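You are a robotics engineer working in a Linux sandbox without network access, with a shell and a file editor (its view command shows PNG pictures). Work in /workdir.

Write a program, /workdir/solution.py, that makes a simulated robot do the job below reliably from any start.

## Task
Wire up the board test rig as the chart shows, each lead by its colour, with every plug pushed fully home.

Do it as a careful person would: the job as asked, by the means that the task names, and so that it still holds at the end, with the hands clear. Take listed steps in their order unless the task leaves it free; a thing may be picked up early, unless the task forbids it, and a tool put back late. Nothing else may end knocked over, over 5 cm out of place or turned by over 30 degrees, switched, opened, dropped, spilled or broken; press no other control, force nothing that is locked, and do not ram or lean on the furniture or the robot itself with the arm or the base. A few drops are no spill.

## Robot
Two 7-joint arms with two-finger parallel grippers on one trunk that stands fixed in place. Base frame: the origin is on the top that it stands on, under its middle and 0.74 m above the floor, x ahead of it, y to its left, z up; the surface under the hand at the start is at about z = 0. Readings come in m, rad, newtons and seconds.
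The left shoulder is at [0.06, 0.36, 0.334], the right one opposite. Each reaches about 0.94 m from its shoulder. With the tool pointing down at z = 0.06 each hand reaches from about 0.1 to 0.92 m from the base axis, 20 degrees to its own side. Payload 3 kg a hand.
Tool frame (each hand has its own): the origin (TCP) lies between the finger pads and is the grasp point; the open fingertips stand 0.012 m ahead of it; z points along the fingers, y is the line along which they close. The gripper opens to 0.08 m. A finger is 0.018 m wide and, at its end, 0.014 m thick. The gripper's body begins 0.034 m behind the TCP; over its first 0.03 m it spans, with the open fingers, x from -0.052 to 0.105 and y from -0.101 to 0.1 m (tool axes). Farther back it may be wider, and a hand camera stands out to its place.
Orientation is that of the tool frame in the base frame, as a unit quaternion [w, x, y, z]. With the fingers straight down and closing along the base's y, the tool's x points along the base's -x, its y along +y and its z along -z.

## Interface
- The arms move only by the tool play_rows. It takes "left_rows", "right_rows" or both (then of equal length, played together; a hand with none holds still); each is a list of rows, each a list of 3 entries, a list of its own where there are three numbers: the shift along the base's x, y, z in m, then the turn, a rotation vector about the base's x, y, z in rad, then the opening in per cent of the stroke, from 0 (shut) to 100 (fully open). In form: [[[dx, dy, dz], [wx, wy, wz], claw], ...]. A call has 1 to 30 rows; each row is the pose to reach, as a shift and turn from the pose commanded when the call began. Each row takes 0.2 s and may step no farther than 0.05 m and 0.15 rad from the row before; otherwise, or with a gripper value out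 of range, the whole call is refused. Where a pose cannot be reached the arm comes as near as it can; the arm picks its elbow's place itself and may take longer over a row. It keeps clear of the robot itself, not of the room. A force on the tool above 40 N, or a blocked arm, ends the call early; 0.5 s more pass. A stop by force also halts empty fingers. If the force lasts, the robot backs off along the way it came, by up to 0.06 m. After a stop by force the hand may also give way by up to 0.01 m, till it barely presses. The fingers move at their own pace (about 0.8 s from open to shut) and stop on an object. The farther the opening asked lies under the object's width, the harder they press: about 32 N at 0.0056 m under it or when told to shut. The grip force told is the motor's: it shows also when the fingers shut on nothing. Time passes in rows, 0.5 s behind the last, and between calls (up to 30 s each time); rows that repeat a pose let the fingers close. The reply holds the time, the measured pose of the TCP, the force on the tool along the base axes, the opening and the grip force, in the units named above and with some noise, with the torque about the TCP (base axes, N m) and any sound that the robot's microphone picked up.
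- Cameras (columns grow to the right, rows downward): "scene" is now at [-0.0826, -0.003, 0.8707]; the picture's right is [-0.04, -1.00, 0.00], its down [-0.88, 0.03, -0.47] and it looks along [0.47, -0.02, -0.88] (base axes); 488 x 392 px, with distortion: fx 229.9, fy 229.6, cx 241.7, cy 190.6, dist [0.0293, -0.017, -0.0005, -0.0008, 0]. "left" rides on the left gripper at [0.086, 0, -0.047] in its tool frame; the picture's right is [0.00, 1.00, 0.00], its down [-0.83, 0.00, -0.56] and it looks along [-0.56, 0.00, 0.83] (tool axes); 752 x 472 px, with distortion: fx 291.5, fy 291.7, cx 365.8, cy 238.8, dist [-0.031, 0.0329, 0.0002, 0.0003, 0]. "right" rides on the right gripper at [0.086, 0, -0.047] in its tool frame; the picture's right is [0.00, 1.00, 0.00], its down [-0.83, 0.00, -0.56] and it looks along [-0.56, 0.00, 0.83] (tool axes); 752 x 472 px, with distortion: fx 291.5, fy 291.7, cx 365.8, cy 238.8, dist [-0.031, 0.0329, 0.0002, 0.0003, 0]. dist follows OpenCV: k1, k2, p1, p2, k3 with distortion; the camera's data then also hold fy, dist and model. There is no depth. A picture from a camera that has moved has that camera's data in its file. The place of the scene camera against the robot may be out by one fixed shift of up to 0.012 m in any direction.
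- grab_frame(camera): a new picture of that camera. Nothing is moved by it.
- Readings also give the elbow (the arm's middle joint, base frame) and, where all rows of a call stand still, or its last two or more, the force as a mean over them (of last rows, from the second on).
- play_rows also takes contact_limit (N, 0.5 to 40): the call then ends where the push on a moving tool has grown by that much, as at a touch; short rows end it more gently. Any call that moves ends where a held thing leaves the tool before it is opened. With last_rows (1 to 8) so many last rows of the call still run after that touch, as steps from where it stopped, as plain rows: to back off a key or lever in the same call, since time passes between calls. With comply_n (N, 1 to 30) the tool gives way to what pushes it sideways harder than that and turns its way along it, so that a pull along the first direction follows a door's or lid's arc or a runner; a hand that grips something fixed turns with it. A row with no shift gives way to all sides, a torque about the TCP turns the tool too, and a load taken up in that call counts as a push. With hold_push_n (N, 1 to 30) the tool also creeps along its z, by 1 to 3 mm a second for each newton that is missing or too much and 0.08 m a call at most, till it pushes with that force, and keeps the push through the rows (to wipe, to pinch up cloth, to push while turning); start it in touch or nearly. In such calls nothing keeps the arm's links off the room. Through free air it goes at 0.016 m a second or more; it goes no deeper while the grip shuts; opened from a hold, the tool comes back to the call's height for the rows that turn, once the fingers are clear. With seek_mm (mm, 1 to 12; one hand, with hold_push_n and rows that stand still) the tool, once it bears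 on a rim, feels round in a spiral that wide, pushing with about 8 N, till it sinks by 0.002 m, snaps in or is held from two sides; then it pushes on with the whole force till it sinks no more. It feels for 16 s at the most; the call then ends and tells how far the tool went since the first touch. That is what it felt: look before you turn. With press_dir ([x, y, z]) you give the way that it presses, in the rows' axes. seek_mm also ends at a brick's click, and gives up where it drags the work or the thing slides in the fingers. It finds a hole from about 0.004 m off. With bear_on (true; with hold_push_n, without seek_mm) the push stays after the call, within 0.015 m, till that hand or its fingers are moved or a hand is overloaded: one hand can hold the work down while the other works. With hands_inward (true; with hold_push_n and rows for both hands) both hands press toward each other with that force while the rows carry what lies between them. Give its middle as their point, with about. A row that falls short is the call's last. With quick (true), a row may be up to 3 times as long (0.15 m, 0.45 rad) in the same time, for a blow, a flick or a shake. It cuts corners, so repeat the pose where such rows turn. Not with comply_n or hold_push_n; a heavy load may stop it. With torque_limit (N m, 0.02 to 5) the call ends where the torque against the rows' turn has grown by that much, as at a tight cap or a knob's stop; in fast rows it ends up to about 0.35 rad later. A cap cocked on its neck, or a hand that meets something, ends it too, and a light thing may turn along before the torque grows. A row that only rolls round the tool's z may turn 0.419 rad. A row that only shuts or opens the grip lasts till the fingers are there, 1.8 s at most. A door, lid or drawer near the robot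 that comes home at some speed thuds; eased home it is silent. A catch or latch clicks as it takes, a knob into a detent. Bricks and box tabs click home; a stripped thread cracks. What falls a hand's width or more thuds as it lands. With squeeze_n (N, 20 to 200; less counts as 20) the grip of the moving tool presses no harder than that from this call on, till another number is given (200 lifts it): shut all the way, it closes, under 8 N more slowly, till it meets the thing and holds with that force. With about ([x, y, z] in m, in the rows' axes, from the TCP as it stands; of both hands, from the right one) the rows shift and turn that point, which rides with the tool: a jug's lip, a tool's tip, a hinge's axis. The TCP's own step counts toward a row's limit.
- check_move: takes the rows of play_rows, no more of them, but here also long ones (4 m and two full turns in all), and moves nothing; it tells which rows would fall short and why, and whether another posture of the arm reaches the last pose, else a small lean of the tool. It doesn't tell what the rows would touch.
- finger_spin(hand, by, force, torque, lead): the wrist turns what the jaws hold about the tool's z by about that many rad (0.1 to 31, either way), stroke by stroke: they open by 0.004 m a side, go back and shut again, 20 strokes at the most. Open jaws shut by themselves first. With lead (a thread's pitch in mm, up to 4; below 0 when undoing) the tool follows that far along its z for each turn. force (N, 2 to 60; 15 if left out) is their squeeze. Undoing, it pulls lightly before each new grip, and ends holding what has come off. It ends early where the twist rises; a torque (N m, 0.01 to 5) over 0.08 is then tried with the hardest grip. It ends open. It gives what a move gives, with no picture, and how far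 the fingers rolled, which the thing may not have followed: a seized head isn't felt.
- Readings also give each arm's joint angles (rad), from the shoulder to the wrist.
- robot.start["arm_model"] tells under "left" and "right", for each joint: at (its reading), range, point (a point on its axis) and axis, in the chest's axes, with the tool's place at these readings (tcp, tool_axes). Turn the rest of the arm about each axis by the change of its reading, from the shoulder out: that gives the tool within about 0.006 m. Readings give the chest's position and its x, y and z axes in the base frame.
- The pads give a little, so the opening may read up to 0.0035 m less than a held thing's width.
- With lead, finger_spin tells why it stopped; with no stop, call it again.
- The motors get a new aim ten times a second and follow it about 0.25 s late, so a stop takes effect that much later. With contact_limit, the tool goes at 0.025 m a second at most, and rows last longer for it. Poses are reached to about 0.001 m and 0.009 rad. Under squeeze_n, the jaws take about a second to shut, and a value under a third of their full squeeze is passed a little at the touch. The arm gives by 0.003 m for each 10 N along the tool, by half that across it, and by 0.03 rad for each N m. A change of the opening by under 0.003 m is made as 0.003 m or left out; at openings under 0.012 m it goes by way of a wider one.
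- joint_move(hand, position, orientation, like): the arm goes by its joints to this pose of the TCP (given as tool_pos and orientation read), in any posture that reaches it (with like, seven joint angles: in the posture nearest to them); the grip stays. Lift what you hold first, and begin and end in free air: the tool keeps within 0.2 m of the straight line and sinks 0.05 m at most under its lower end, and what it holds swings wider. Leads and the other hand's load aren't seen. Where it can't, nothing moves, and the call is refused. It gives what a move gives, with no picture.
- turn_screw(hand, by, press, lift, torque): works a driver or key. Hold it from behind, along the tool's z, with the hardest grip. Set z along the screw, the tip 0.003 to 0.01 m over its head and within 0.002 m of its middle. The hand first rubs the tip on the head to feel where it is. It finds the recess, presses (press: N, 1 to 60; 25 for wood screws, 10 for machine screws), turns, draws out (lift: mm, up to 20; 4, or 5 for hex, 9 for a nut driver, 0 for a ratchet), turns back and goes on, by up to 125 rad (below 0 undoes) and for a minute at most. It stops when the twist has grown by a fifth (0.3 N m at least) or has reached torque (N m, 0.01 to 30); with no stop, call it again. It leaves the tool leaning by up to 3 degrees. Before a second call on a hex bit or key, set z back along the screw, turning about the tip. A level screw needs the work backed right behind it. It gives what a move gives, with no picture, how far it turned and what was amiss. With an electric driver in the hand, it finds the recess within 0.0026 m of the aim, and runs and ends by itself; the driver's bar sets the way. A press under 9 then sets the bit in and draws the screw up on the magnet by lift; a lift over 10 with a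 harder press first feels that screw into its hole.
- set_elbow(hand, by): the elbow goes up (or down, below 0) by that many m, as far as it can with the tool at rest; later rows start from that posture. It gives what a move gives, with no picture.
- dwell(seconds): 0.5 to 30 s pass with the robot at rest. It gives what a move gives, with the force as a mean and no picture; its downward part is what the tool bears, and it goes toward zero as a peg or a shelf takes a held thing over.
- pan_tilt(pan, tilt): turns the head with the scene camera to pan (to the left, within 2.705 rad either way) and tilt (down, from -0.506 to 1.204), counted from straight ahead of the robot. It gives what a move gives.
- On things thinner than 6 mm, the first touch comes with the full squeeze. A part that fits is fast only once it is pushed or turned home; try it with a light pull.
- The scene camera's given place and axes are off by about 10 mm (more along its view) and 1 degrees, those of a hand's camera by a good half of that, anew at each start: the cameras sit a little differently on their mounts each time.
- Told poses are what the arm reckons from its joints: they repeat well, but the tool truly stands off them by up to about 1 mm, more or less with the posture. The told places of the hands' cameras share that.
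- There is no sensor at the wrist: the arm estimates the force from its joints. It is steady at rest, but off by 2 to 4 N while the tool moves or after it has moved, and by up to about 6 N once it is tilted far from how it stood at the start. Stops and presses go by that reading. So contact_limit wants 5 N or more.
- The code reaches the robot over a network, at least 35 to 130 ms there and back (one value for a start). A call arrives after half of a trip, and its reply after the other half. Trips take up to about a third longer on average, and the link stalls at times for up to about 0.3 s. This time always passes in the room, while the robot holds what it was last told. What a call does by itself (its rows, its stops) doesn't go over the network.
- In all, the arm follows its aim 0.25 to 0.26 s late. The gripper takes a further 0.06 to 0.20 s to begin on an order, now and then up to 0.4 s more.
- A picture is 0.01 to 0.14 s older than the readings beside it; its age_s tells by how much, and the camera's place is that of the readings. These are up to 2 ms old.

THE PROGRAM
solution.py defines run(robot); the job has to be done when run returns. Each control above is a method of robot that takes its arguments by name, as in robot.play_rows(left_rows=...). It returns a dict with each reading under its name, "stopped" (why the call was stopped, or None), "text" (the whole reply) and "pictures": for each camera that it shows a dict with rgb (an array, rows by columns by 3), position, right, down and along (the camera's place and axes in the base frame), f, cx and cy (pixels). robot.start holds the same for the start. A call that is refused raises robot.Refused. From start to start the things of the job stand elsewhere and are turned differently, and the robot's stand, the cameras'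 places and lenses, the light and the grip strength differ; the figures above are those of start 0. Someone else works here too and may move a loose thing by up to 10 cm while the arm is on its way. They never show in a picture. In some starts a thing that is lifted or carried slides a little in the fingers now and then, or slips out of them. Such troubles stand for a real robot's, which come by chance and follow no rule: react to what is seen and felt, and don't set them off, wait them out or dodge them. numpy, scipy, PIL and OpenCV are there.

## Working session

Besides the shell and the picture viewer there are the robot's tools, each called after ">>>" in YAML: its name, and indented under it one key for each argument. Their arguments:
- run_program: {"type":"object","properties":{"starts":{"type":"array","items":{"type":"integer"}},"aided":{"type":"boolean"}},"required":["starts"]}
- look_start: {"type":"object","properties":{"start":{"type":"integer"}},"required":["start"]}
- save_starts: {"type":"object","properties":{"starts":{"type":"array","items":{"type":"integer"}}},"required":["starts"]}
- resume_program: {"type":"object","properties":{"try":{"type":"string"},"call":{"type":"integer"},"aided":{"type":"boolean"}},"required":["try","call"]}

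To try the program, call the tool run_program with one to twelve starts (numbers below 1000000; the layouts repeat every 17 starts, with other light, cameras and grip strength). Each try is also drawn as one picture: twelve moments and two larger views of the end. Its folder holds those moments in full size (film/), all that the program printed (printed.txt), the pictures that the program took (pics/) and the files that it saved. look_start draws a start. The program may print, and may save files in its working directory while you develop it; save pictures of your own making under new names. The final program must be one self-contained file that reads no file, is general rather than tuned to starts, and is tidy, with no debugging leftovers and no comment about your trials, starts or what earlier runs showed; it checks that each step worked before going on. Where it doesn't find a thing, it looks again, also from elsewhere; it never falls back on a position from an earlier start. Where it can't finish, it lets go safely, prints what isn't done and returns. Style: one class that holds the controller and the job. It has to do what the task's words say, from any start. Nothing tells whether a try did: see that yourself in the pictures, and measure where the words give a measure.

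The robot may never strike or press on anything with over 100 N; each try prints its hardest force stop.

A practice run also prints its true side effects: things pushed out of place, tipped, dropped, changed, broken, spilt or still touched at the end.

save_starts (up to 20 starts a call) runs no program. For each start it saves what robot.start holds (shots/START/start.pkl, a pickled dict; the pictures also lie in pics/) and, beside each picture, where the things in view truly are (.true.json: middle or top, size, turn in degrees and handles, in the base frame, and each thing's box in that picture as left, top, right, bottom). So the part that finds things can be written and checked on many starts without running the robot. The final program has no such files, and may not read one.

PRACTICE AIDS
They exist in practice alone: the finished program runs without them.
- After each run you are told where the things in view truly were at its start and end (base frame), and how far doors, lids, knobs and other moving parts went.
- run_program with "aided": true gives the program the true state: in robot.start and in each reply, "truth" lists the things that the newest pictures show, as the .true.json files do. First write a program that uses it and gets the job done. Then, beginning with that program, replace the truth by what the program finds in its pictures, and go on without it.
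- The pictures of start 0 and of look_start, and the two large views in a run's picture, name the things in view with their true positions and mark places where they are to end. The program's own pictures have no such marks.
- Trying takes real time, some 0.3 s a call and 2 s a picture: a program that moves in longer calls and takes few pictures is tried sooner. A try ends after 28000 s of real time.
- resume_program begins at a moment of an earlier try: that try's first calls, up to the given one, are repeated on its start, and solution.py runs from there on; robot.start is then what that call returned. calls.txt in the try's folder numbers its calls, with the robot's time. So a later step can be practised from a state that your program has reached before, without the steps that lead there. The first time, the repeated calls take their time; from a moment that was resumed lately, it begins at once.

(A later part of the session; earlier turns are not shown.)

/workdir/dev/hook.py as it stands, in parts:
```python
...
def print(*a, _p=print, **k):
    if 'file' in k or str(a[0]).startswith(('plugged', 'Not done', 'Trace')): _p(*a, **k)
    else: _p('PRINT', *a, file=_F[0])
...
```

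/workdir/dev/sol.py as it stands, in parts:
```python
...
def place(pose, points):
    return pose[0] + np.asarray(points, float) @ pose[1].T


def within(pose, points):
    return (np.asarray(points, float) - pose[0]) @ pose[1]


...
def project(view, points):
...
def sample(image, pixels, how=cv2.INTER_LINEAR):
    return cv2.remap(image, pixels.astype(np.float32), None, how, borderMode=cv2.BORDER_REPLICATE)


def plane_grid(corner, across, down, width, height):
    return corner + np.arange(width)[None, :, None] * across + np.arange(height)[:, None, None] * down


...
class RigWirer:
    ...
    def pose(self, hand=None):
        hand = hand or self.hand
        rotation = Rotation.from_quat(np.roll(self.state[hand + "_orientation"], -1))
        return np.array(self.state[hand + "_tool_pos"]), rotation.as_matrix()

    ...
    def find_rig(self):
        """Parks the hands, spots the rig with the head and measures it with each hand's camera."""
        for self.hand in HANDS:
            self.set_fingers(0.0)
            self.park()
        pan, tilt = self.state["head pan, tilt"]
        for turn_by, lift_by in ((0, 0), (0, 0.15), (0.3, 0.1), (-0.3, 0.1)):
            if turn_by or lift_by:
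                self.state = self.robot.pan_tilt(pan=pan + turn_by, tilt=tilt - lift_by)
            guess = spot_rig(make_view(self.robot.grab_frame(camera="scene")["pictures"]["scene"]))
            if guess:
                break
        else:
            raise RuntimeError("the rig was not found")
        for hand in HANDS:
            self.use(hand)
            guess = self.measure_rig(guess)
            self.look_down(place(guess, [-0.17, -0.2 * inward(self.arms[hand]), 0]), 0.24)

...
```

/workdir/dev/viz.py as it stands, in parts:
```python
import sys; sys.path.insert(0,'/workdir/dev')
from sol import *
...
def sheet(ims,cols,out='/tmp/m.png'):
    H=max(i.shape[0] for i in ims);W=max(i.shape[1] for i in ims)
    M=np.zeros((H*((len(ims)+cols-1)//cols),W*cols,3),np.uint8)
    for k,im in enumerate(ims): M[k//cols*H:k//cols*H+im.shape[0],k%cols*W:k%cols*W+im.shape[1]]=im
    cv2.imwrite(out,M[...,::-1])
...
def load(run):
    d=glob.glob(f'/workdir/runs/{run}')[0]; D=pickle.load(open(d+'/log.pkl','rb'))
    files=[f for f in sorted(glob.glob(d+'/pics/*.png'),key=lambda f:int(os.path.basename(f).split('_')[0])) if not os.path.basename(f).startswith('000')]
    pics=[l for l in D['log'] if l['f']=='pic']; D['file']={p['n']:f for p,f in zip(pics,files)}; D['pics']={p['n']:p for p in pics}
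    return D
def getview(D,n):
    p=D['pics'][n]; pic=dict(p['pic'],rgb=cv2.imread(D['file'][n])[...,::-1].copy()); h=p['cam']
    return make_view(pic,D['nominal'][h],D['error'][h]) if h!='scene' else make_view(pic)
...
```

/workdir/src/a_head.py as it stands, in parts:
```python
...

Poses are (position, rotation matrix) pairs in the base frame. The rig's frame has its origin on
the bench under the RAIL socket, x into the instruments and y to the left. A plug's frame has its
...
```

>>> run_program:
  starts: [1,2,3,7,12,14]
  aided: true

```text
start 1: the program ran to its end; ended at 2880 s after 1714 calls; force stops 10, the hardest at 51 N; side effects: none; picture: runs/015_start1/film.png
truly, at the start (base frame, m): black rig lead middle [0.225, 0.242, 0.003]; black test plug middle [0.332, 0.295, 0.006], turned -74.0 degrees; black test plug middle [0.344, 0.255, 0.006], turned -74.0 degrees; red rig lead middle [0.21, 0.069, 0.003]; red test plug middle [0.326, 0.1, 0.006], turned -85.0 degrees; red test plug middle [0.33, 0.058, 0.006], turned -85.0 degrees; green rig lead middle [0.316, 0.014, 0.003]; green test plug middle [0.421, 0.07, 0.006], turned -72.0 degrees; green test plug middle [0.434, 0.03, 0.006], turned -72.0 degrees; yellow rig lead middle [0.317, -0.115, 0.005]; yellow test plug middle [0.41, -0.041, 0.006], turned -65.0 degrees; yellow test plug middle [0.432, -0.075, 0.006], turned -61.0 degrees; white rig lead middle [0.319, -0.128, 0.003]; white test plug middle [0.439, -0.127, 0.005], turned -105.0 degrees; white test plug middle [0.425, -0.169, 0.005], turned -91.0 degrees; blue rig lead middle [0.234, -0.248, 0.003]
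truly, at the end (base frame, m): black rig lead middle [0.361, 0.141, 0.023]; black test plug middle [0.458, 0.239, 0.04], turned -90.0 degrees; black test plug middle [0.458, 0.018, 0.04], turned -91.0 degrees; red rig lead middle [0.368, 0.196, 0.024]; red test plug middle [0.458, 0.311, 0.04], turned -89.0 degrees; red test plug middle [0.457, 0.183, 0.04], turned -90.0 degrees; green rig lead middle [0.294, -0.198, 0.025]; green test plug middle [0.138, -0.289, 0.007], turned 95.0 degrees; green test plug middle [0.458, -0.185, 0.04], turned -90.0 degrees; yellow rig lead middle [0.384, 0.019, 0.024]; yellow test plug middle [0.457, 0.111, 0.04], turned -89.0 degrees; yellow test plug middle [0.456, 0.054, 0.04], turned -90.0 degrees; white rig lead middle [0.384, -0.135, 0.018]; white test plug middle [0.413, -0.073, 0.01], turned -34.0 degrees; white test plug middle [0.455, -0.257, 0.04], turned -91.0 degrees; blue rig lead middle [0.347, -0.091, 0.029]
Not done: the green lead is not in the socket jig GND.
Not done: the white lead is not in the socket jig USB.
plugged 10 t 2880.2 calls 1714

start 2: the program ran to its end; ended at 1006 s after 531 calls; force stops 4, the hardest at 44 N; side effects: none; picture: runs/015_start2/film.png
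truly, at the start (base frame, m): black rig lead middle [0.189, 0.102, 0.003]; black test plug middle [0.308, 0.117, 0.006], turned -93.0 degrees; black test plug middle [0.306, 0.075, 0.006], turned -93.0 degrees; red rig lead middle [0.291, 0.093, 0.004]; red test plug middle [0.399, 0.142, 0.006], turned -76.0 degrees; red test plug middle [0.41, 0.101, 0.006], turned -76.0 degrees; green rig lead middle [0.31, -0.023, 0.003]; green test plug middle [0.405, 0.05, 0.006], turned -63.0 degrees; green test plug middle [0.425, 0.012, 0.006], turned -63.0 degrees; yellow rig lead middle [0.282, -0.11, 0.003]; yellow test plug middle [0.402, -0.108, 0.006], turned -99.0 degrees; yellow test plug middle [0.396, -0.15, 0.006], turned -99.0 degrees; white rig lead middle [0.285, -0.209, 0.002]; white test plug middle [0.402, -0.218, 0.005], turned -105.0 degrees; white test plug middle [0.392, -0.259, 0.005], turned -105.0 degrees; blue rig lead middle [0.294, -0.385, 0.003]
truly, at the end (base frame, m): black rig lead middle [0.358, 0.083, 0.022]; black test plug middle [0.458, 0.189, 0.04], turned -90.0 degrees; black test plug middle [0.458, -0.032, 0.04], turned -90.0 degrees; red rig lead middle [0.344, 0.199, 0.019]; red test plug middle [0.457, 0.261, 0.04], turned -90.0 degrees; red test plug middle [0.458, 0.133, 0.04], turned -91.0 degrees; green rig lead middle [0.38, -0.113, 0.025]; green test plug middle [0.458, -0.104, 0.04], turned -90.0 degrees; green test plug middle [0.458, -0.235, 0.04], turned -91.0 degrees; yellow rig lead middle [0.349, 0.004, 0.017]; yellow test plug middle [0.458, 0.061, 0.04], turned -90.0 degrees; yellow test plug middle [0.458, 0.004, 0.04], turned -90.0 degrees; white rig lead middle [0.348, -0.222, 0.019]; white test plug middle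 [0.455, -0.14, 0.039], turned -89.0 degrees; white test plug middle [0.455, -0.307, 0.04], turned -90.0 degrees; blue rig lead middle [0.344, -0.134, 0.021]
plugged 12 t 1005.7 calls 531

start 3: the program ran to its end; ended at 1468 s after 789 calls; force stops 0; side effects: none; picture: runs/015_start3/film.png
truly, at the start (base frame, m): black rig lead middle [0.291, 0.241, 0.003]; black test plug middle [0.393, 0.304, 0.006], turned -69.0 degrees; black test plug middle [0.408, 0.265, 0.006], turned -69.0 degrees; red rig lead middle [0.233, 0.141, 0.003]; red test plug middle [0.349, 0.173, 0.006], turned -85.0 degrees; red test plug middle [0.352, 0.131, 0.006], turned -85.0 degrees; green rig lead middle [0.263, 0.017, 0.003]; green test plug middle [0.36, 0.084, 0.006], turned -69.0 degrees; green test plug middle [0.382, 0.047, 0.007], turned -62.0 degrees; yellow rig lead middle [0.321, -0.014, 0.003]; yellow test plug middle [0.438, -0.043, 0.006], turned -113.0 degrees; yellow test plug middle [0.42, -0.081, 0.006], turned -111.0 degrees; white rig lead middle [0.232, -0.077, 0.002]; white test plug middle [0.344, -0.108, 0.005], turned -111.0 degrees; white test plug middle [0.328, -0.146, 0.005], turned -118.0 degrees; blue rig lead middle [0.328, -0.327, 0.003]
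truly, at the end (base frame, m): black rig lead middle [0.38, 0.167, 0.049]; black test plug middle [0.458, 0.239, 0.04], turned -90.0 degrees; black test plug middle [0.456, 0.018, 0.04], turned -90.0 degrees; red rig lead middle [0.374, 0.243, 0.043]; red test plug middle [0.458, 0.311, 0.04], turned -90.0 degrees; red test plug middle [0.458, 0.183, 0.04], turned -90.0 degrees; green rig lead middle [0.348, -0.121, 0.026]; yellow rig lead middle [0.379, 0.018, 0.031]; yellow test plug middle [0.458, 0.111, 0.04], turned -89.0 degrees; yellow test plug middle [0.457, 0.054, 0.04], turned -90.0 degrees; white rig lead middle [0.348, -0.171, 0.019]; white test plug middle [0.455, -0.09, 0.04], turned -90.0 degrees; white test plug middle [0.455, -0.256, 0.04], turned -94.0 degrees; blue rig lead middle [0.345, -0.085, 0.018]; blue test plug middle [0.458, -0.149, 0.04], turned -90.0 degrees
plugged 12 t 1468.3 calls 789

start 7: the program ran to its end; ended at 58 s after 37 calls; force stops 0; side effects: none; picture: runs/015_start7/film.png
truly, at the start (base frame, m): black rig lead middle [0.26, 0.248, 0.003]; red rig lead middle [0.325, 0.109, 0.003]; red test plug middle [0.429, 0.164, 0.006], turned -74.0 degrees; red test plug middle [0.445, 0.129, 0.006], turned -76.0 degrees; green rig lead middle [0.236, 0.075, 0.003]; green test plug middle [0.353, 0.052, 0.006], turned -112.0 degrees; green test plug middle [0.34, 0.013, 0.006], turned -110.0 degrees; yellow rig lead middle [0.281, -0.106, 0.003]; yellow test plug middle [0.38, -0.037, 0.006], turned -63.0 degrees; yellow test plug middle [0.396, -0.076, 0.006], turned -70.0 degrees; white rig lead middle [0.25, -0.171, 0.003]; white test plug middle [0.355, -0.141, 0.005], turned -85.0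 degrees; white test plug middle [0.374, -0.175, 0.005], turned -85.0 degrees; blue rig lead middle [0.294, -0.288, 0.003]; blue test plug middle [0.412, -0.307, 0.006], turned -89.0 degrees
truly, at the end (base frame, m): black rig lead middle [0.26, 0.248, 0.003]; red rig lead middle [0.325, 0.109, 0.003]; red test plug middle [0.429, 0.164, 0.006], turned -74.0 degrees; red test plug middle [0.445, 0.129, 0.006], turned -76.0 degrees; green rig lead middle [0.236, 0.075, 0.003]; green test plug middle [0.353, 0.052, 0.006], turned -112.0 degrees; green test plug middle [0.34, 0.013, 0.006], turned -110.0 degrees; yellow rig lead middle [0.281, -0.106, 0.003]; yellow test plug middle [0.38, -0.037, 0.006], turned -63.0 degrees; yellow test plug middle [0.396, -0.076, 0.006], turned -70.0 degrees; white rig lead middle [0.25, -0.171, 0.003]; white test plug middle [0.355, -0.141, 0.005], turned -85.0 degrees; white test plug middle [0.374, -0.175, 0.005], turned -85.0 degrees; blue rig lead middle [0.294, -0.288, 0.003]; blue test plug middle [0.412, -0.307, 0.006], turned -89.0 degrees
Not done: the black lead is not in the socket supply -.
Not done: the black lead is not in the socket jig BAT-.
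Not done: the red lead is not in the socket supply +.
Not done: the red lead is not in the socket current meter A.
Not done: the green lead is not in the socket jig GND.
Not done: the green lead is not in the socket voltage meter COM.
Not done: the yellow lead is not in the socket current meter COM.
Not done: the yellow lead is not in the socket jig BAT+.
Not done: the white lead is not in the socket jig USB.
Not done: the white lead is not in the socket flash unit USB.
Not done: the blue lead is not in the socket jig RAIL.
Not done: the blue lead is not in the socket voltage meter V.
plugged 0 t 58.1 calls 37

start 12: the program ran to its end; ended at 1884 s after 1048 calls; force stops 4, the hardest at 43 N; side effects: none; picture: runs/015_start12/film.png
truly, at the start (base frame, m): black rig lead middle [0.3, 0.433, 0.003]; black test plug middle [0.409, 0.381, 0.006], turned -125.0 degrees; black test plug middle [0.384, 0.347, 0.006], turned -125.0 degrees; red rig lead middle [0.317, 0.249, 0.003]; red test plug middle [0.433, 0.282, 0.006], turned -84.0 degrees; red test plug middle [0.437, 0.24, 0.006], turned -84.0 degrees; green rig lead middle [0.282, 0.104, 0.004]; green test plug middle [0.391, 0.156, 0.006], turned -76.0 degrees; green test plug middle [0.401, 0.115, 0.006], turned -76.0 degrees; yellow rig lead middle [0.308, 0.087, 0.004]; yellow test plug middle [0.421, 0.045, 0.006], turned -120.0 degrees; yellow test plug middle [0.399, 0.009, 0.006], turned -118.0 degrees; white rig lead middle [0.274, -0.064, 0.003]; white test plug middle [0.389, -0.031, 0.005], turned -90.0 degrees; white test plug middle [0.388, -0.081, 0.005], turned -81.0 degrees; blue rig lead middle [0.301, -0.082, 0.004]
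truly, at the end (base frame, m): black rig lead middle [0.356, 0.231, 0.021]; black test plug middle [0.457, 0.339, 0.04], turned -90.0 degrees; black test plug middle [0.457, 0.118, 0.04], turned -90.0 degrees; red rig lead middle [0.345, 0.346, 0.019]; red test plug middle [0.458, 0.411, 0.04], turned -90.0 degrees; red test plug middle [0.458, 0.283, 0.04], turned -90.0 degrees; green rig lead middle [0.355, -0.021, 0.026]; green test plug middle [0.458, -0.085, 0.04], turned -70.0 degrees; green test plug middle [0.457, 0.046, 0.04], turned 95.0 degrees; yellow rig lead middle [0.433, 0.114, 0.042]; yellow test plug middle [0.457, 0.211, 0.04], turned -90.0 degrees; yellow test plug middle [0.458, 0.154, 0.04], turned -90.0 degrees; white rig lead middle [0.348, -0.076, 0.02]; white test plug middle [0.455, 0.009, 0.04], turned -89.0 degrees; white test plug middle [0.455, -0.157, 0.04], turned -90.0 degrees; blue rig lead middle [0.346, 0.009, 0.019]
plugged 12 t 1883.9 calls 1048

start 14: the program ran to its end; ended at 1004 s after 553 calls; force stops 0; side effects: none; picture: runs/015_start14/film.png
truly, at the start (base frame, m): black rig lead middle [0.176, 0.088, 0.003]; black test plug middle [0.262, 0.172, 0.006], turned -57.0 degrees; black test plug middle [0.286, 0.137, 0.006], turned -56.0 degrees; red rig lead middle [0.265, 0.017, 0.004]; red test plug middle [0.37, 0.074, 0.006], turned -75.0 degrees; red test plug middle [0.385, 0.035, 0.006], turned -70.0 degrees; green rig lead middle [0.199, 0.016, 0.005]; green test plug middle [0.311, -0.027, 0.006], turned -121.0 degrees; green test plug middle [0.289, -0.062, 0.006], turned -126.0 degrees; yellow rig lead middle [0.248, -0.074, 0.003]; yellow test plug middle [0.362,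 -0.112, 0.006], turned -118.0 degrees; yellow test plug middle [0.343, -0.149, 0.006], turned -119.0 degrees; white rig lead middle [0.216, -0.19, 0.002]; white test plug middle [0.333, -0.203, 0.005], turned -106.0 degrees; white test plug middle [0.321, -0.243, 0.005], turned -106.0 degrees; blue rig lead middle [0.248, -0.311, 0.003]
truly, at the end (base frame, m): black rig lead middle [0.307, 0.027, 0.02]; black test plug middle [0.407, 0.139, 0.04], turned -90.0 degrees; black test plug middle [0.408, -0.082, 0.041], turned -90.0 degrees; red rig lead middle [0.31, 0.111, 0.016]; red test plug middle [0.408, 0.211, 0.04], turned -90.0 degrees; red test plug middle [0.407, 0.083, 0.04], turned -89.0 degrees; green rig lead middle [0.3, -0.197, 0.023]; green test plug middle [0.408, -0.154, 0.04], turned -90.0 degrees; green test plug middle [0.407, -0.285, 0.04], turned -90.0 degrees; yellow rig lead middle [0.313, -0.067, 0.024]; yellow test plug middle [0.408, 0.011, 0.04], turned -89.0 degrees; yellow test plug middle [0.406, -0.046, 0.04], turned -90.0 degrees; white rig lead middle [0.298, -0.273, 0.019]; white test plug middle [0.405, -0.19, 0.04], turned -89.0 degrees; white test plug middle [0.405, -0.357, 0.04], turned -90.0 degrees; blue rig lead middle [0.295, -0.183, 0.02]
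plugged 12 t 1003.6 calls 553
```

```bash
cd /workdir; sed -i "s/if 'file' in k or str(a\[0\]).startswith(('plugged', 'Not done', 'Trace'))/if 'file' in k or str(a[0]).startswith(('plugged', 'Trace'))/" dev/hook.py; grep -v "^   #" runs/015_start7/notes.txt | cut -c1-150 | head -20; Q=1 python3 dev/ev.py 015_start2 015_start14 015_start3 | cut -c1-120
```

```text
> measure_rig ([518.1 -32.6  -0. ] e[0. 0. 0.])
!! measure_rig RuntimeError('the sockets were not found')
PRINT Trouble: the sockets were not found
> let_go ()
> measure_rig ([518.2 -32.5  -0. ] e[0. 0. 0.])
!! measure_rig RuntimeError('the sockets were not found')
PRINT Trouble: the sockets were not found
> let_go ()
== 015_start2
#154 r red 399,140 y14 c1.9 >+ s0.0  
   #176 STOP stopped in row 4 (right hand): the force on the tool passed its limit at 44 N (the readings are
   #180 STOP stopped in row 3 (right hand): the force on the tool passed its limit at 44 N (the readings are
   #188 STOP stopped in row 4 (right hand): the force on the tool passed its limit at 42 N (the readings are
   #193 STOP stopped in row 4 (right hand): the force on the tool passed its limit at 42 N (the readings are
#319 l blue 398,-329 y18 c2.0 >RAIL s0.0 h36 
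   #322 #322 REFUSED joint_move it found no way there; not
#400 FETCH r black 307,105 y-3 c1.3 >- @-34 s0.9 b36 l194  
   #407 !! take ('something lies under the hand')
#412 FETCH r black 307,105 y-4 c1.3 >- @-34 s0.6 l153  
#428 FETCH r black 340,82 y177 c1.6 >BAT- @-14 s-0.3 l2  
   #434 !! take ('the plug is not between the fingers')
== 015_start14
#174 l blue 366,-314 y-12 c2.0 >RAIL s0.0  
   #178 #178 REFUSED joint_move it found no way there; not
#211 l blue 360,-351 y-44 c1.9 >V s0.2  
   #215 #215 REFUSED joint_move it found no way there; not
#283 l white 324,-247 y-3 c1.5 >USB s0.0 l25 h109 
   #286 #286 REFUSED joint_move it found no way there; not
#359 FETCH r green 389,58 y32 c2.0 >GND @-44 s-0.7 h163 
   #368 !! take ('something lies under the hand')
#376 FETCH r green 382,68 y44 c1.9 >GND @-54 s-0.6 h193 
   #386 !! take ('something lies under the hand')
#394 FETCH r green 393,49 y40 c1.9 >GND @-112 s0.3 h5 
== 015_start3
#223 FETCH r green 384,76 y-31 c1.5 >COM @-98 s0.4 l129 h52 
   #234 !! take ('the cable is not between the fingers')
#243 r green 304,98 y175 c1.3 >GND s-0.2 l93 h85 
   #254 !! take ('the plug is not between the fingers')
#266 r green 313,100 y180 c1.4 >GND s-0.4 l115 h85 L390,-188
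   #277 !! take ('the plug is not between the fingers')
#287 FETCH r green 367,85 y-21 c1.8 >COM @-24 s-0.6 b5 l147 h162 
   #297 !! take ('the plug is not between the fingers')
#304 FETCH r green 373,80 y-31 c1.5 >COM @-99 s0.6 l51 h48 
   #317 !! lay_down ('the lead is caught or has left the fingers')
   #318 !! lay_down ('the lead is caught or has left the fingers')
   PRINT The plug is put down on the spot: the lead is caught or has left
#326 FETCH r green 392,81 y2 c1.5 >COM @-123 s0.0 l77 h58 
#561 l green 321,81 y89 c1.7 >GND s-0.2 l61 h67 
   #596 > reseat (<black [454.2 239.1 39.7] yaw 1 c0.65>, 
   #621 !! push_home ('the plug does not snap home')
   #622 POP
   #649 > reseat (<white [453.3 -91. 40.5] yaw 1 c1.00>, j
   #680 !! push_home ('the plug does not snap home')
   #681 POP
```

```bash
cd /workdir; python3 dev/ev.py 015_start1 | cut -c1-100 | grep -v "seek\|REFUSED" | head -60; cat > dev/over.py <<'E'
import sys; sys.path.insert(0,'/workdir/dev')
from viz import *
D=load(sys.argv[1]); lo,hi=int(sys.argv[2]),int(sys.argv[3]); step=int(sys.argv[4]) if len(sys.argv)>4 else 1
L=[l for l in D['log'] if l['f']=='look_down' and lo<=l['n']<=hi and D['pics'][l['n']]['pic']['position'][2]>0.28][::step][:12]
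ims=[]
for l in L:
    n=l['n']; v=getview(D,n); rig=D['rigs'][D['pics'][n]['cam']]
    y=within(rig,v.pose[0])[1]
    grid=plane_grid(place(rig,[0.015,y+0.27,0.01]),np.array([0,-0.00125,0]),np.array([-0.00125,0,0]),432,240)
    im=sample(v.rgb,project(v,grid),cv2.INTER_CUBIC); im=np.clip(im*(130/np.median(im)),0,255).astype(np.uint8)
    cv2.putText(im,str(n),(5,230),0,.7,(255,0,255),2); ims.append(im)
sheet(ims,3)
E
python3 dev/over.py 015_start1 150 800
```

```text
== 015_start1
#51 l red 324,100 y5 c1.9 >+ s-0.1  
#82 r red 336,66 y-69 c2.0 >A s0.2  
#108 r yellow 409,-42 y25 c1.9 >COM s0.0  
#134 r yellow 445,-72 y19 c1.9 >BAT+ s-0.3  
#162 FETCH r white 401,-120 y-62 c1.7 >USB @-74 s0.0  
#185 l white 368,-108 y-11 c1.9 >USB s0.0 l33  
#214 l white 370,-166 y-66 c1.8 >USB s0.6  
   #242 !! enter ('the pin does not enter the socket')
#269 l white 377,-199 y3 c1.9 >USB s0.0  
#296 FETCH l green 432,30 y18 c1.9 >COM @-34 s-0.0 h47 
   #305 !! take ('the cable is not between the fingers')
#312 FETCH l green 433,30 y16 c1.9 >COM @-44 s0.0 h92 
   #324 !! lay_down ('the lead is caught or has left the fingers')
   #325 !! lay_down ('the lead is caught or has left the fingers')
   PRINT The plug is put down on the spot: the lead is caught or has left
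   #328 > shed_cable (1)
   #331 > shed_cable (1)
#338 l green 390,-5 y11 c2.0 >COM s0.0  
#366 FETCH l green 458,81 y15 c1.9 >GND @-64 s-0.3 h229 
   #374 !! take ('something lies under the hand')
   #375 > shed_cable (1)
   #378 > shed_cable (1)
#385 FETCH l green 458,81 y15 c1.8 >GND @-74 s0.1 h250 
   #401 > shed_cable (1)
   #404 > shed_cable (1)
#417 FETCH l green 443,71 y11 c1.7 >GND @-64 s0.1 h233 
   #433 > shed_cable (1)
   #436 > shed_cable (1)
   #439 > shed_cable (2)
   #442 > shed_cable (2)
   #445 > shed_cable (3)
   #447 !! lay_down ('a cable holds the hand back')
   #448 > shed_cable (1)
   #451 > shed_cable (1)
   #454 > shed_cable (2)
   #457 > shed_cable (2)
   #460 > shed_cable (3)
   #462 !! let_go ('a cable holds the hand back')
   #463 > shed_cable (1)
   #466 > shed_cable (1)
#473 l green 412,13 y-9 c2.0 >GND s0.0  
   #505 STOP stopped in row 4 (left hand): the force on the tool passed its limit at 41 N (the readi
   #506 !! push_home ('the plug does not snap home')
#524 l green 399,-37 y29 c1.7 >GND s0.0  
   #528 !! take ('the plug is no longer where it was seen')
#533 l green 398,-37 y29 c1.7 >GND s0.0  
   #537 !! take ('the plug is no longer where it was seen')
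#551 l blue 352,-259 y-15 c1.9 >RAIL s0.0  
#589 l blue 347,-292 y-73 c1.9 >V s0.2  
#621 r black 342,254 y17 c1.8 >BAT- s0.0  
#659 r black 348,314 y75 c1.9 >- s0.0  
   #689 > reseat (<white [ 454.8 -256.2 39.5] yaw -5 c0.89
   #713 STOP stopped in row 4 (right hand): the force on the tool passed its limit at 42 N (the read
   #732 STOP stopped in row 4 (right hand): the force on the tool passed its limit at 40 N (the read
   #741 !! push_home ('the plug does not snap home')
   #742 POP
#779 l green 402,-36 y31 c1.8 >GND s-0.2 h137 
   #802 STOP stopped in row 8 (left hand): the held thing left the tool; the commanded pose is now t
   #813 STOP stopped in row 3 (left hand): the force on the tool passed its limit at 40 N (the readi
```

View /tmp/m.png

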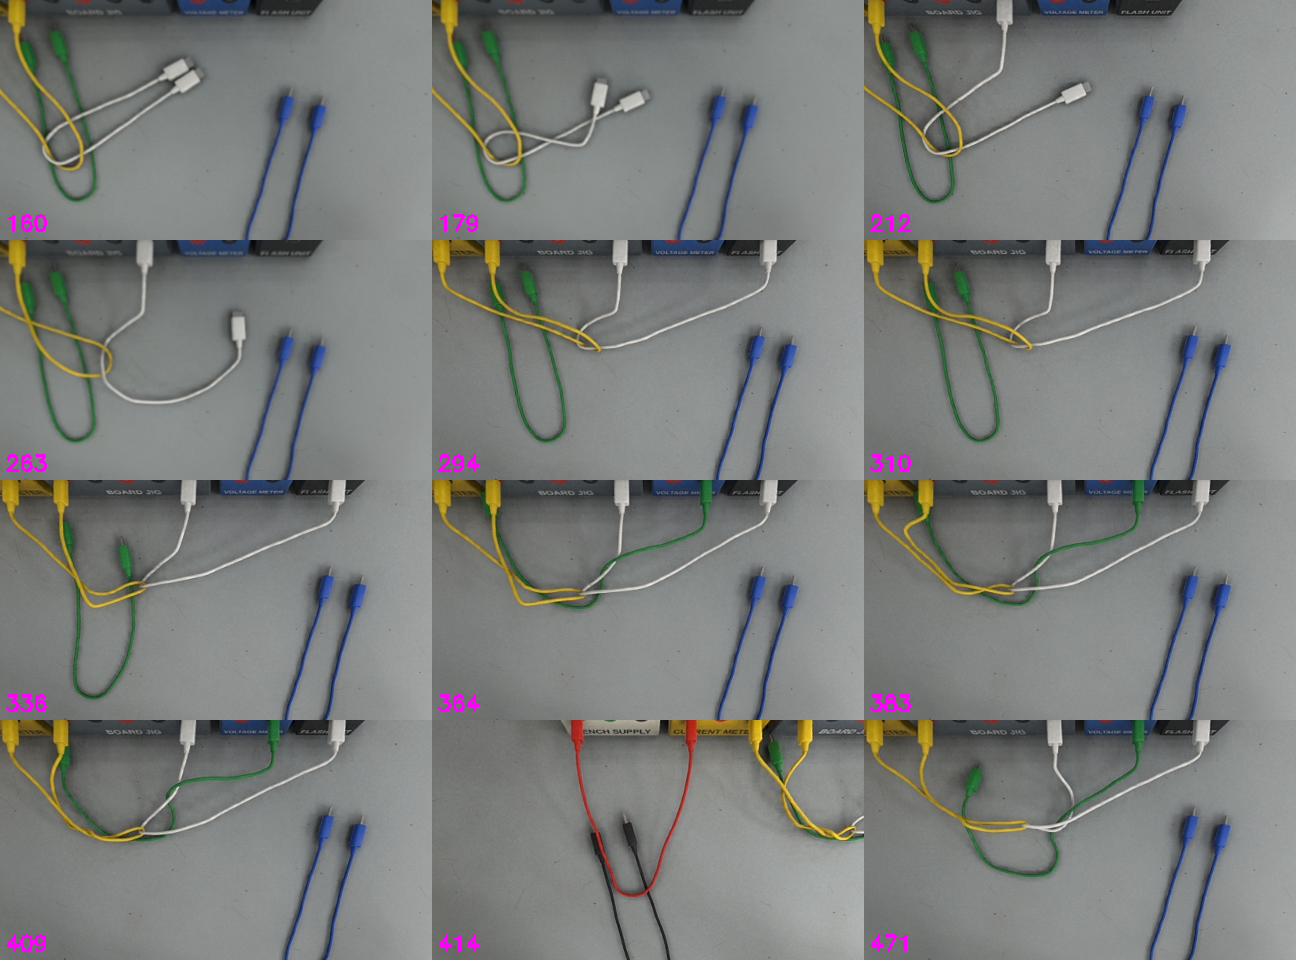

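```bash
cd /workdir; sed -n '/#166 /,/#199 /p' runs/015_start2/notes.txt | grep "^   #" | cut -c1-120 | sed 's/  */ /g; s/play_ //; s/stopped in row.*/S/' | head -40; for r in 1 2 3 12 14; do python3 - $r <<'E'
import sys; sys.path.insert(0,'/workdir/dev')
from viz import *
D=load('015_start'+sys.argv[1]); out=[]
for l in D['log']:
    if l['f']=='plug_at_socket':
        s=l['args'][1]; p=l['ret']; out.append(l['args'][2][:3]+(':%.1f/%.1f'%(within(s,p.pose[0])[0]*1000,p.clarity) if p else ':-'))
print(' '.join(out[:20]))
E
done; ls runs/015_start7/pics | head -30 | tr '\n' ' '
```

```text
 #166 PIC
 #167 r t329 [ 2.6 19. -4.8] -> [428.5 261.3 72.2] F [ 1.1 -1.7 -0.1] g10.9 q 
 #168 r t330 [ 2.3 0.3 -23.4] -> [431.2 262.2 49.5] F [ 1.5 -2. 1.2] g10.9 q 
 #169 r t331 [ 1.6 -0.7 -0.7] -> [433. 261. 48.8] F [ 1.4 -1.8 0.8] g10.9 q 
 #170 r t334 [10.5 -0.1 0. ] -> [440.2 261.6 49.7] F [-6.4 -2.1 2.7] g10.9 q 
 #171 r t335 [-3. 0. -0.] -> [440.1 261.4 49.6] F [0.6 1.8 2.3] g10.9 q 
 #172 r t341 [0. 0. 0.] -> [445.2 261.7 50.6] F [-7.7 0.1 1.4] g10.9 q STOP S
 #173 r t343 [-0.4 -0.2 -1.8] -> [445.1 261.7 50.6] F [ 0.3 -2.6 4. ] g10.9 q 
 #174 r t345 [ 8.1 -0. 0. ] -> [445.3 262. 50.5] F [-15. -8.1 5.4] g10.9 q 
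 #175 r t347 [ 6.3 -0. 0. ] -> [445.9 262.3 50.4] F [-29.4 -14.1 7.7] g10.9 q 
 #176 r t349 [ 1.9 -0. 0. ] -> [446.1 262. 50.6] F [-36. -19.7 9.9] g10.9 q STOP S
 #177 r t350 [-1.3 -0.5 -3.8] -> [446. 262.2 50.3] F [ 1.9 -4.9 7.7] g10.9 q 
 #178 r t352 [ 7.1 -0. 0. ] -> [446.1 262.3 50. ] F [-13.8 -10.9 8.9] g10.9 q 
 #179 r t355 [ 6.6 -0. 0. ] -> [446.2 262.4 50. ] F [-28.2 -16.9 11.3] g10.9 q 
 #180 r t356 [ 2.3 -0. 0. ] -> [446.2 262.1 50.1] F [ 1.4 -2.9 1.4] g10.9 q STOP S
 #181 r t358 [ 6.9 -0. 0. ] -> [446.3 262.3 50.1] F [-15.3 -10.8 4.1] g10.9 q 
 #182 r t360 [ 6.2 -0. 0. ] -> [446.9 262.4 49.9] F [-28.1 -16.6 6.6] g10.9 q 
 #183 r t362 [ 2.3 -0. 0. ] -> [447.4 262.4 49.9] F [-33. -18.2 6.9] g10.9 q 
 #184 r t364 [-16.8 -0.5 0.7] -> [447.5 262. 50.2] F [ 6.6 1.9 -1.2] g10.9 q 
 #185 r t366 [ 5.6 -0. 0. ] -> [447.5 262.1 50.1] F [-6.4 -6.2 2.9] g10.9 q 
 #186 r t368 [ 5.6 -0. 0. ] -> [447.5 262.2 50.1] F [-18.4 -11.7 5. ] g10.9 q 
 #187 r t370 [ 5.2 -0. 0. ] -> [447.7 262.3 50.1] F [-30.6 -17.5 7.2] g10.9 q 
 #188 r t371 [ 1.5 -0. 0. ] -> [448. 262.1 50.2] F [-34.8 -18.7 7.4] g10.9 q STOP S
 #189 r t372 [-3.2 -0.6 -5.4] -> [447.8 262.1 49.8] F [ 6.9 -1.7 9. ] g10.9 q 
 #190 r t374 [ 5.1 -0. 0. ] -> [447.9 262.2 49.2] F [-5.3 -7.2 11.3] g10.9 q 
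 #191 r t377 [ 5. -0. 0.] -> [448. 262.3 49.1] F [-17.4 -12.9 13.5] g10.9 q 
 #192 r t379 [ 4.9 -0. 0. ] -> [448.2 262.3 49. ] F [-27.6 -18. 15.1] g10.9 q 
 #193 r t380 [ 2.5 -0. 0. ] -> [448.4 262.1 49.1] F [ 2.7 -1.7 1.2] g10.9 q STOP S
 #194 r t382 [ 4.4 -0. 0. ] -> [448.3 262.1 49.3] F [-7.4 -5.3 2.8] g10.9 q 
 #195 r t384 [ 4.6 -0. 0. ] -> [448.3 262.1 49.2] F [-17.5 -10.5 4.8] g10.9 q 
 #196 r t386 [ 4.6 -0. 0. ] -> [449.3 262.3 48.9] F [-28.8 -16.9 7. ] g10.9 q snap 
 #197 r t387 [0. 0. 0.] -> [449.3 262.1 48.9] F [ 1.7 -0.7 1.4] g21.1 q 
 #198 r t389 [-12. 0.1 30. ] -> [449.3 262.7 78.7] F [-0.2 -0.7 -0.2] g21.1 q 
 #199 r t396 [ 0. 0. 171.3] -> [449.7 262.1 250.2] F [ 0.3 -1.5 -0.3] g21.1 q [ 1.7 0.7 -0.7 1.6 0. 0.
whi:- whi:- whi:- gre:- gre:- gre:- whi:-1.9/1.0 whi:-1.7/0.9 gre:0.4/1.0 blu:0.2/1.0 whi:-1.0/1.0 blu:0.2/1.0 bla:0.9/1.0 yel:-1.3/1.0 yel:-0.1/0.9 red:-0.0/1.0 bla:1.2/0.9 red:1.4/1.0 gre:- gre:-
whi:-0.0/1.0 gre:0.3/1.0 blu:0.3/0.9 whi:-0.9/1.0 gre:0.5/1.0 blu:-0.6/1.0 bla:-0.7/1.0 yel:-0.1/1.0 yel:-0.6/0.9 red:-0.9/1.0 bla:-1.2/1.0 red:1.4/0.9
whi:-0.5/1.0 blu:0.1/1.0 whi:-1.3/1.0 blu:-0.5/1.0 bla:-1.3/1.0 yel:0.2/1.0 yel:-0.8/0.9 red:0.2/1.0 bla:-1.5/0.9 bla:-0.7/1.0 red:0.0/1.0 red:-0.4/1.0 bla:-2.4/1.0 bla:-1.7/0.6 red:0.1/1.0 yel:-0.7/0.9 yel:-0.2/1.0 bla:-1.5/1.0 bla:-1.5/1.0 blu:-0.9/1.0
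red:-0.2/1.0 bla:-1.9/1.0 bla:-1.6/1.0 red:-0.0/0.9 yel:-0.6/0.9 yel:0.5/1.0 bla:-1.5/1.0 bla:-1.4/1.0 blu:0.4/1.0 whi:-0.2/1.0 blu:-0.1/1.0 whi:0.4/1.0 red:-0.8/1.0 bla:-1.2/1.0 red:0.1/0.9 yel:-0.7/0.9 yel:0.6/1.0 bla:-1.5/1.0 bla:-1.6/1.0 blu:0.5/1.0
red:-1.4/0.8 bla:1.4/0.9 red:1.6/1.0 yel:-0.4/0.9 yel:-0.4/1.0 bla:1.0/1.0 blu:-1.1/1.0 gre:-0.6/1.0 whi:-1.3/1.0 blu:0.9/0.9 gre:0.8/1.0 whi:0.2/1.0
000_left.json 000_left.png 000_right.json 000_right.png 000_scene.json 000_scene.png 011_scene.json 011_scene.png 018_left.json 018_left.png 020_left.json 020_left.png 022_left.json 022_left.png 028_scene.json 028_scene.png 035_left.json 035_left.png 037_left.json 037_left.png 039_left.json 039_left.png 
```

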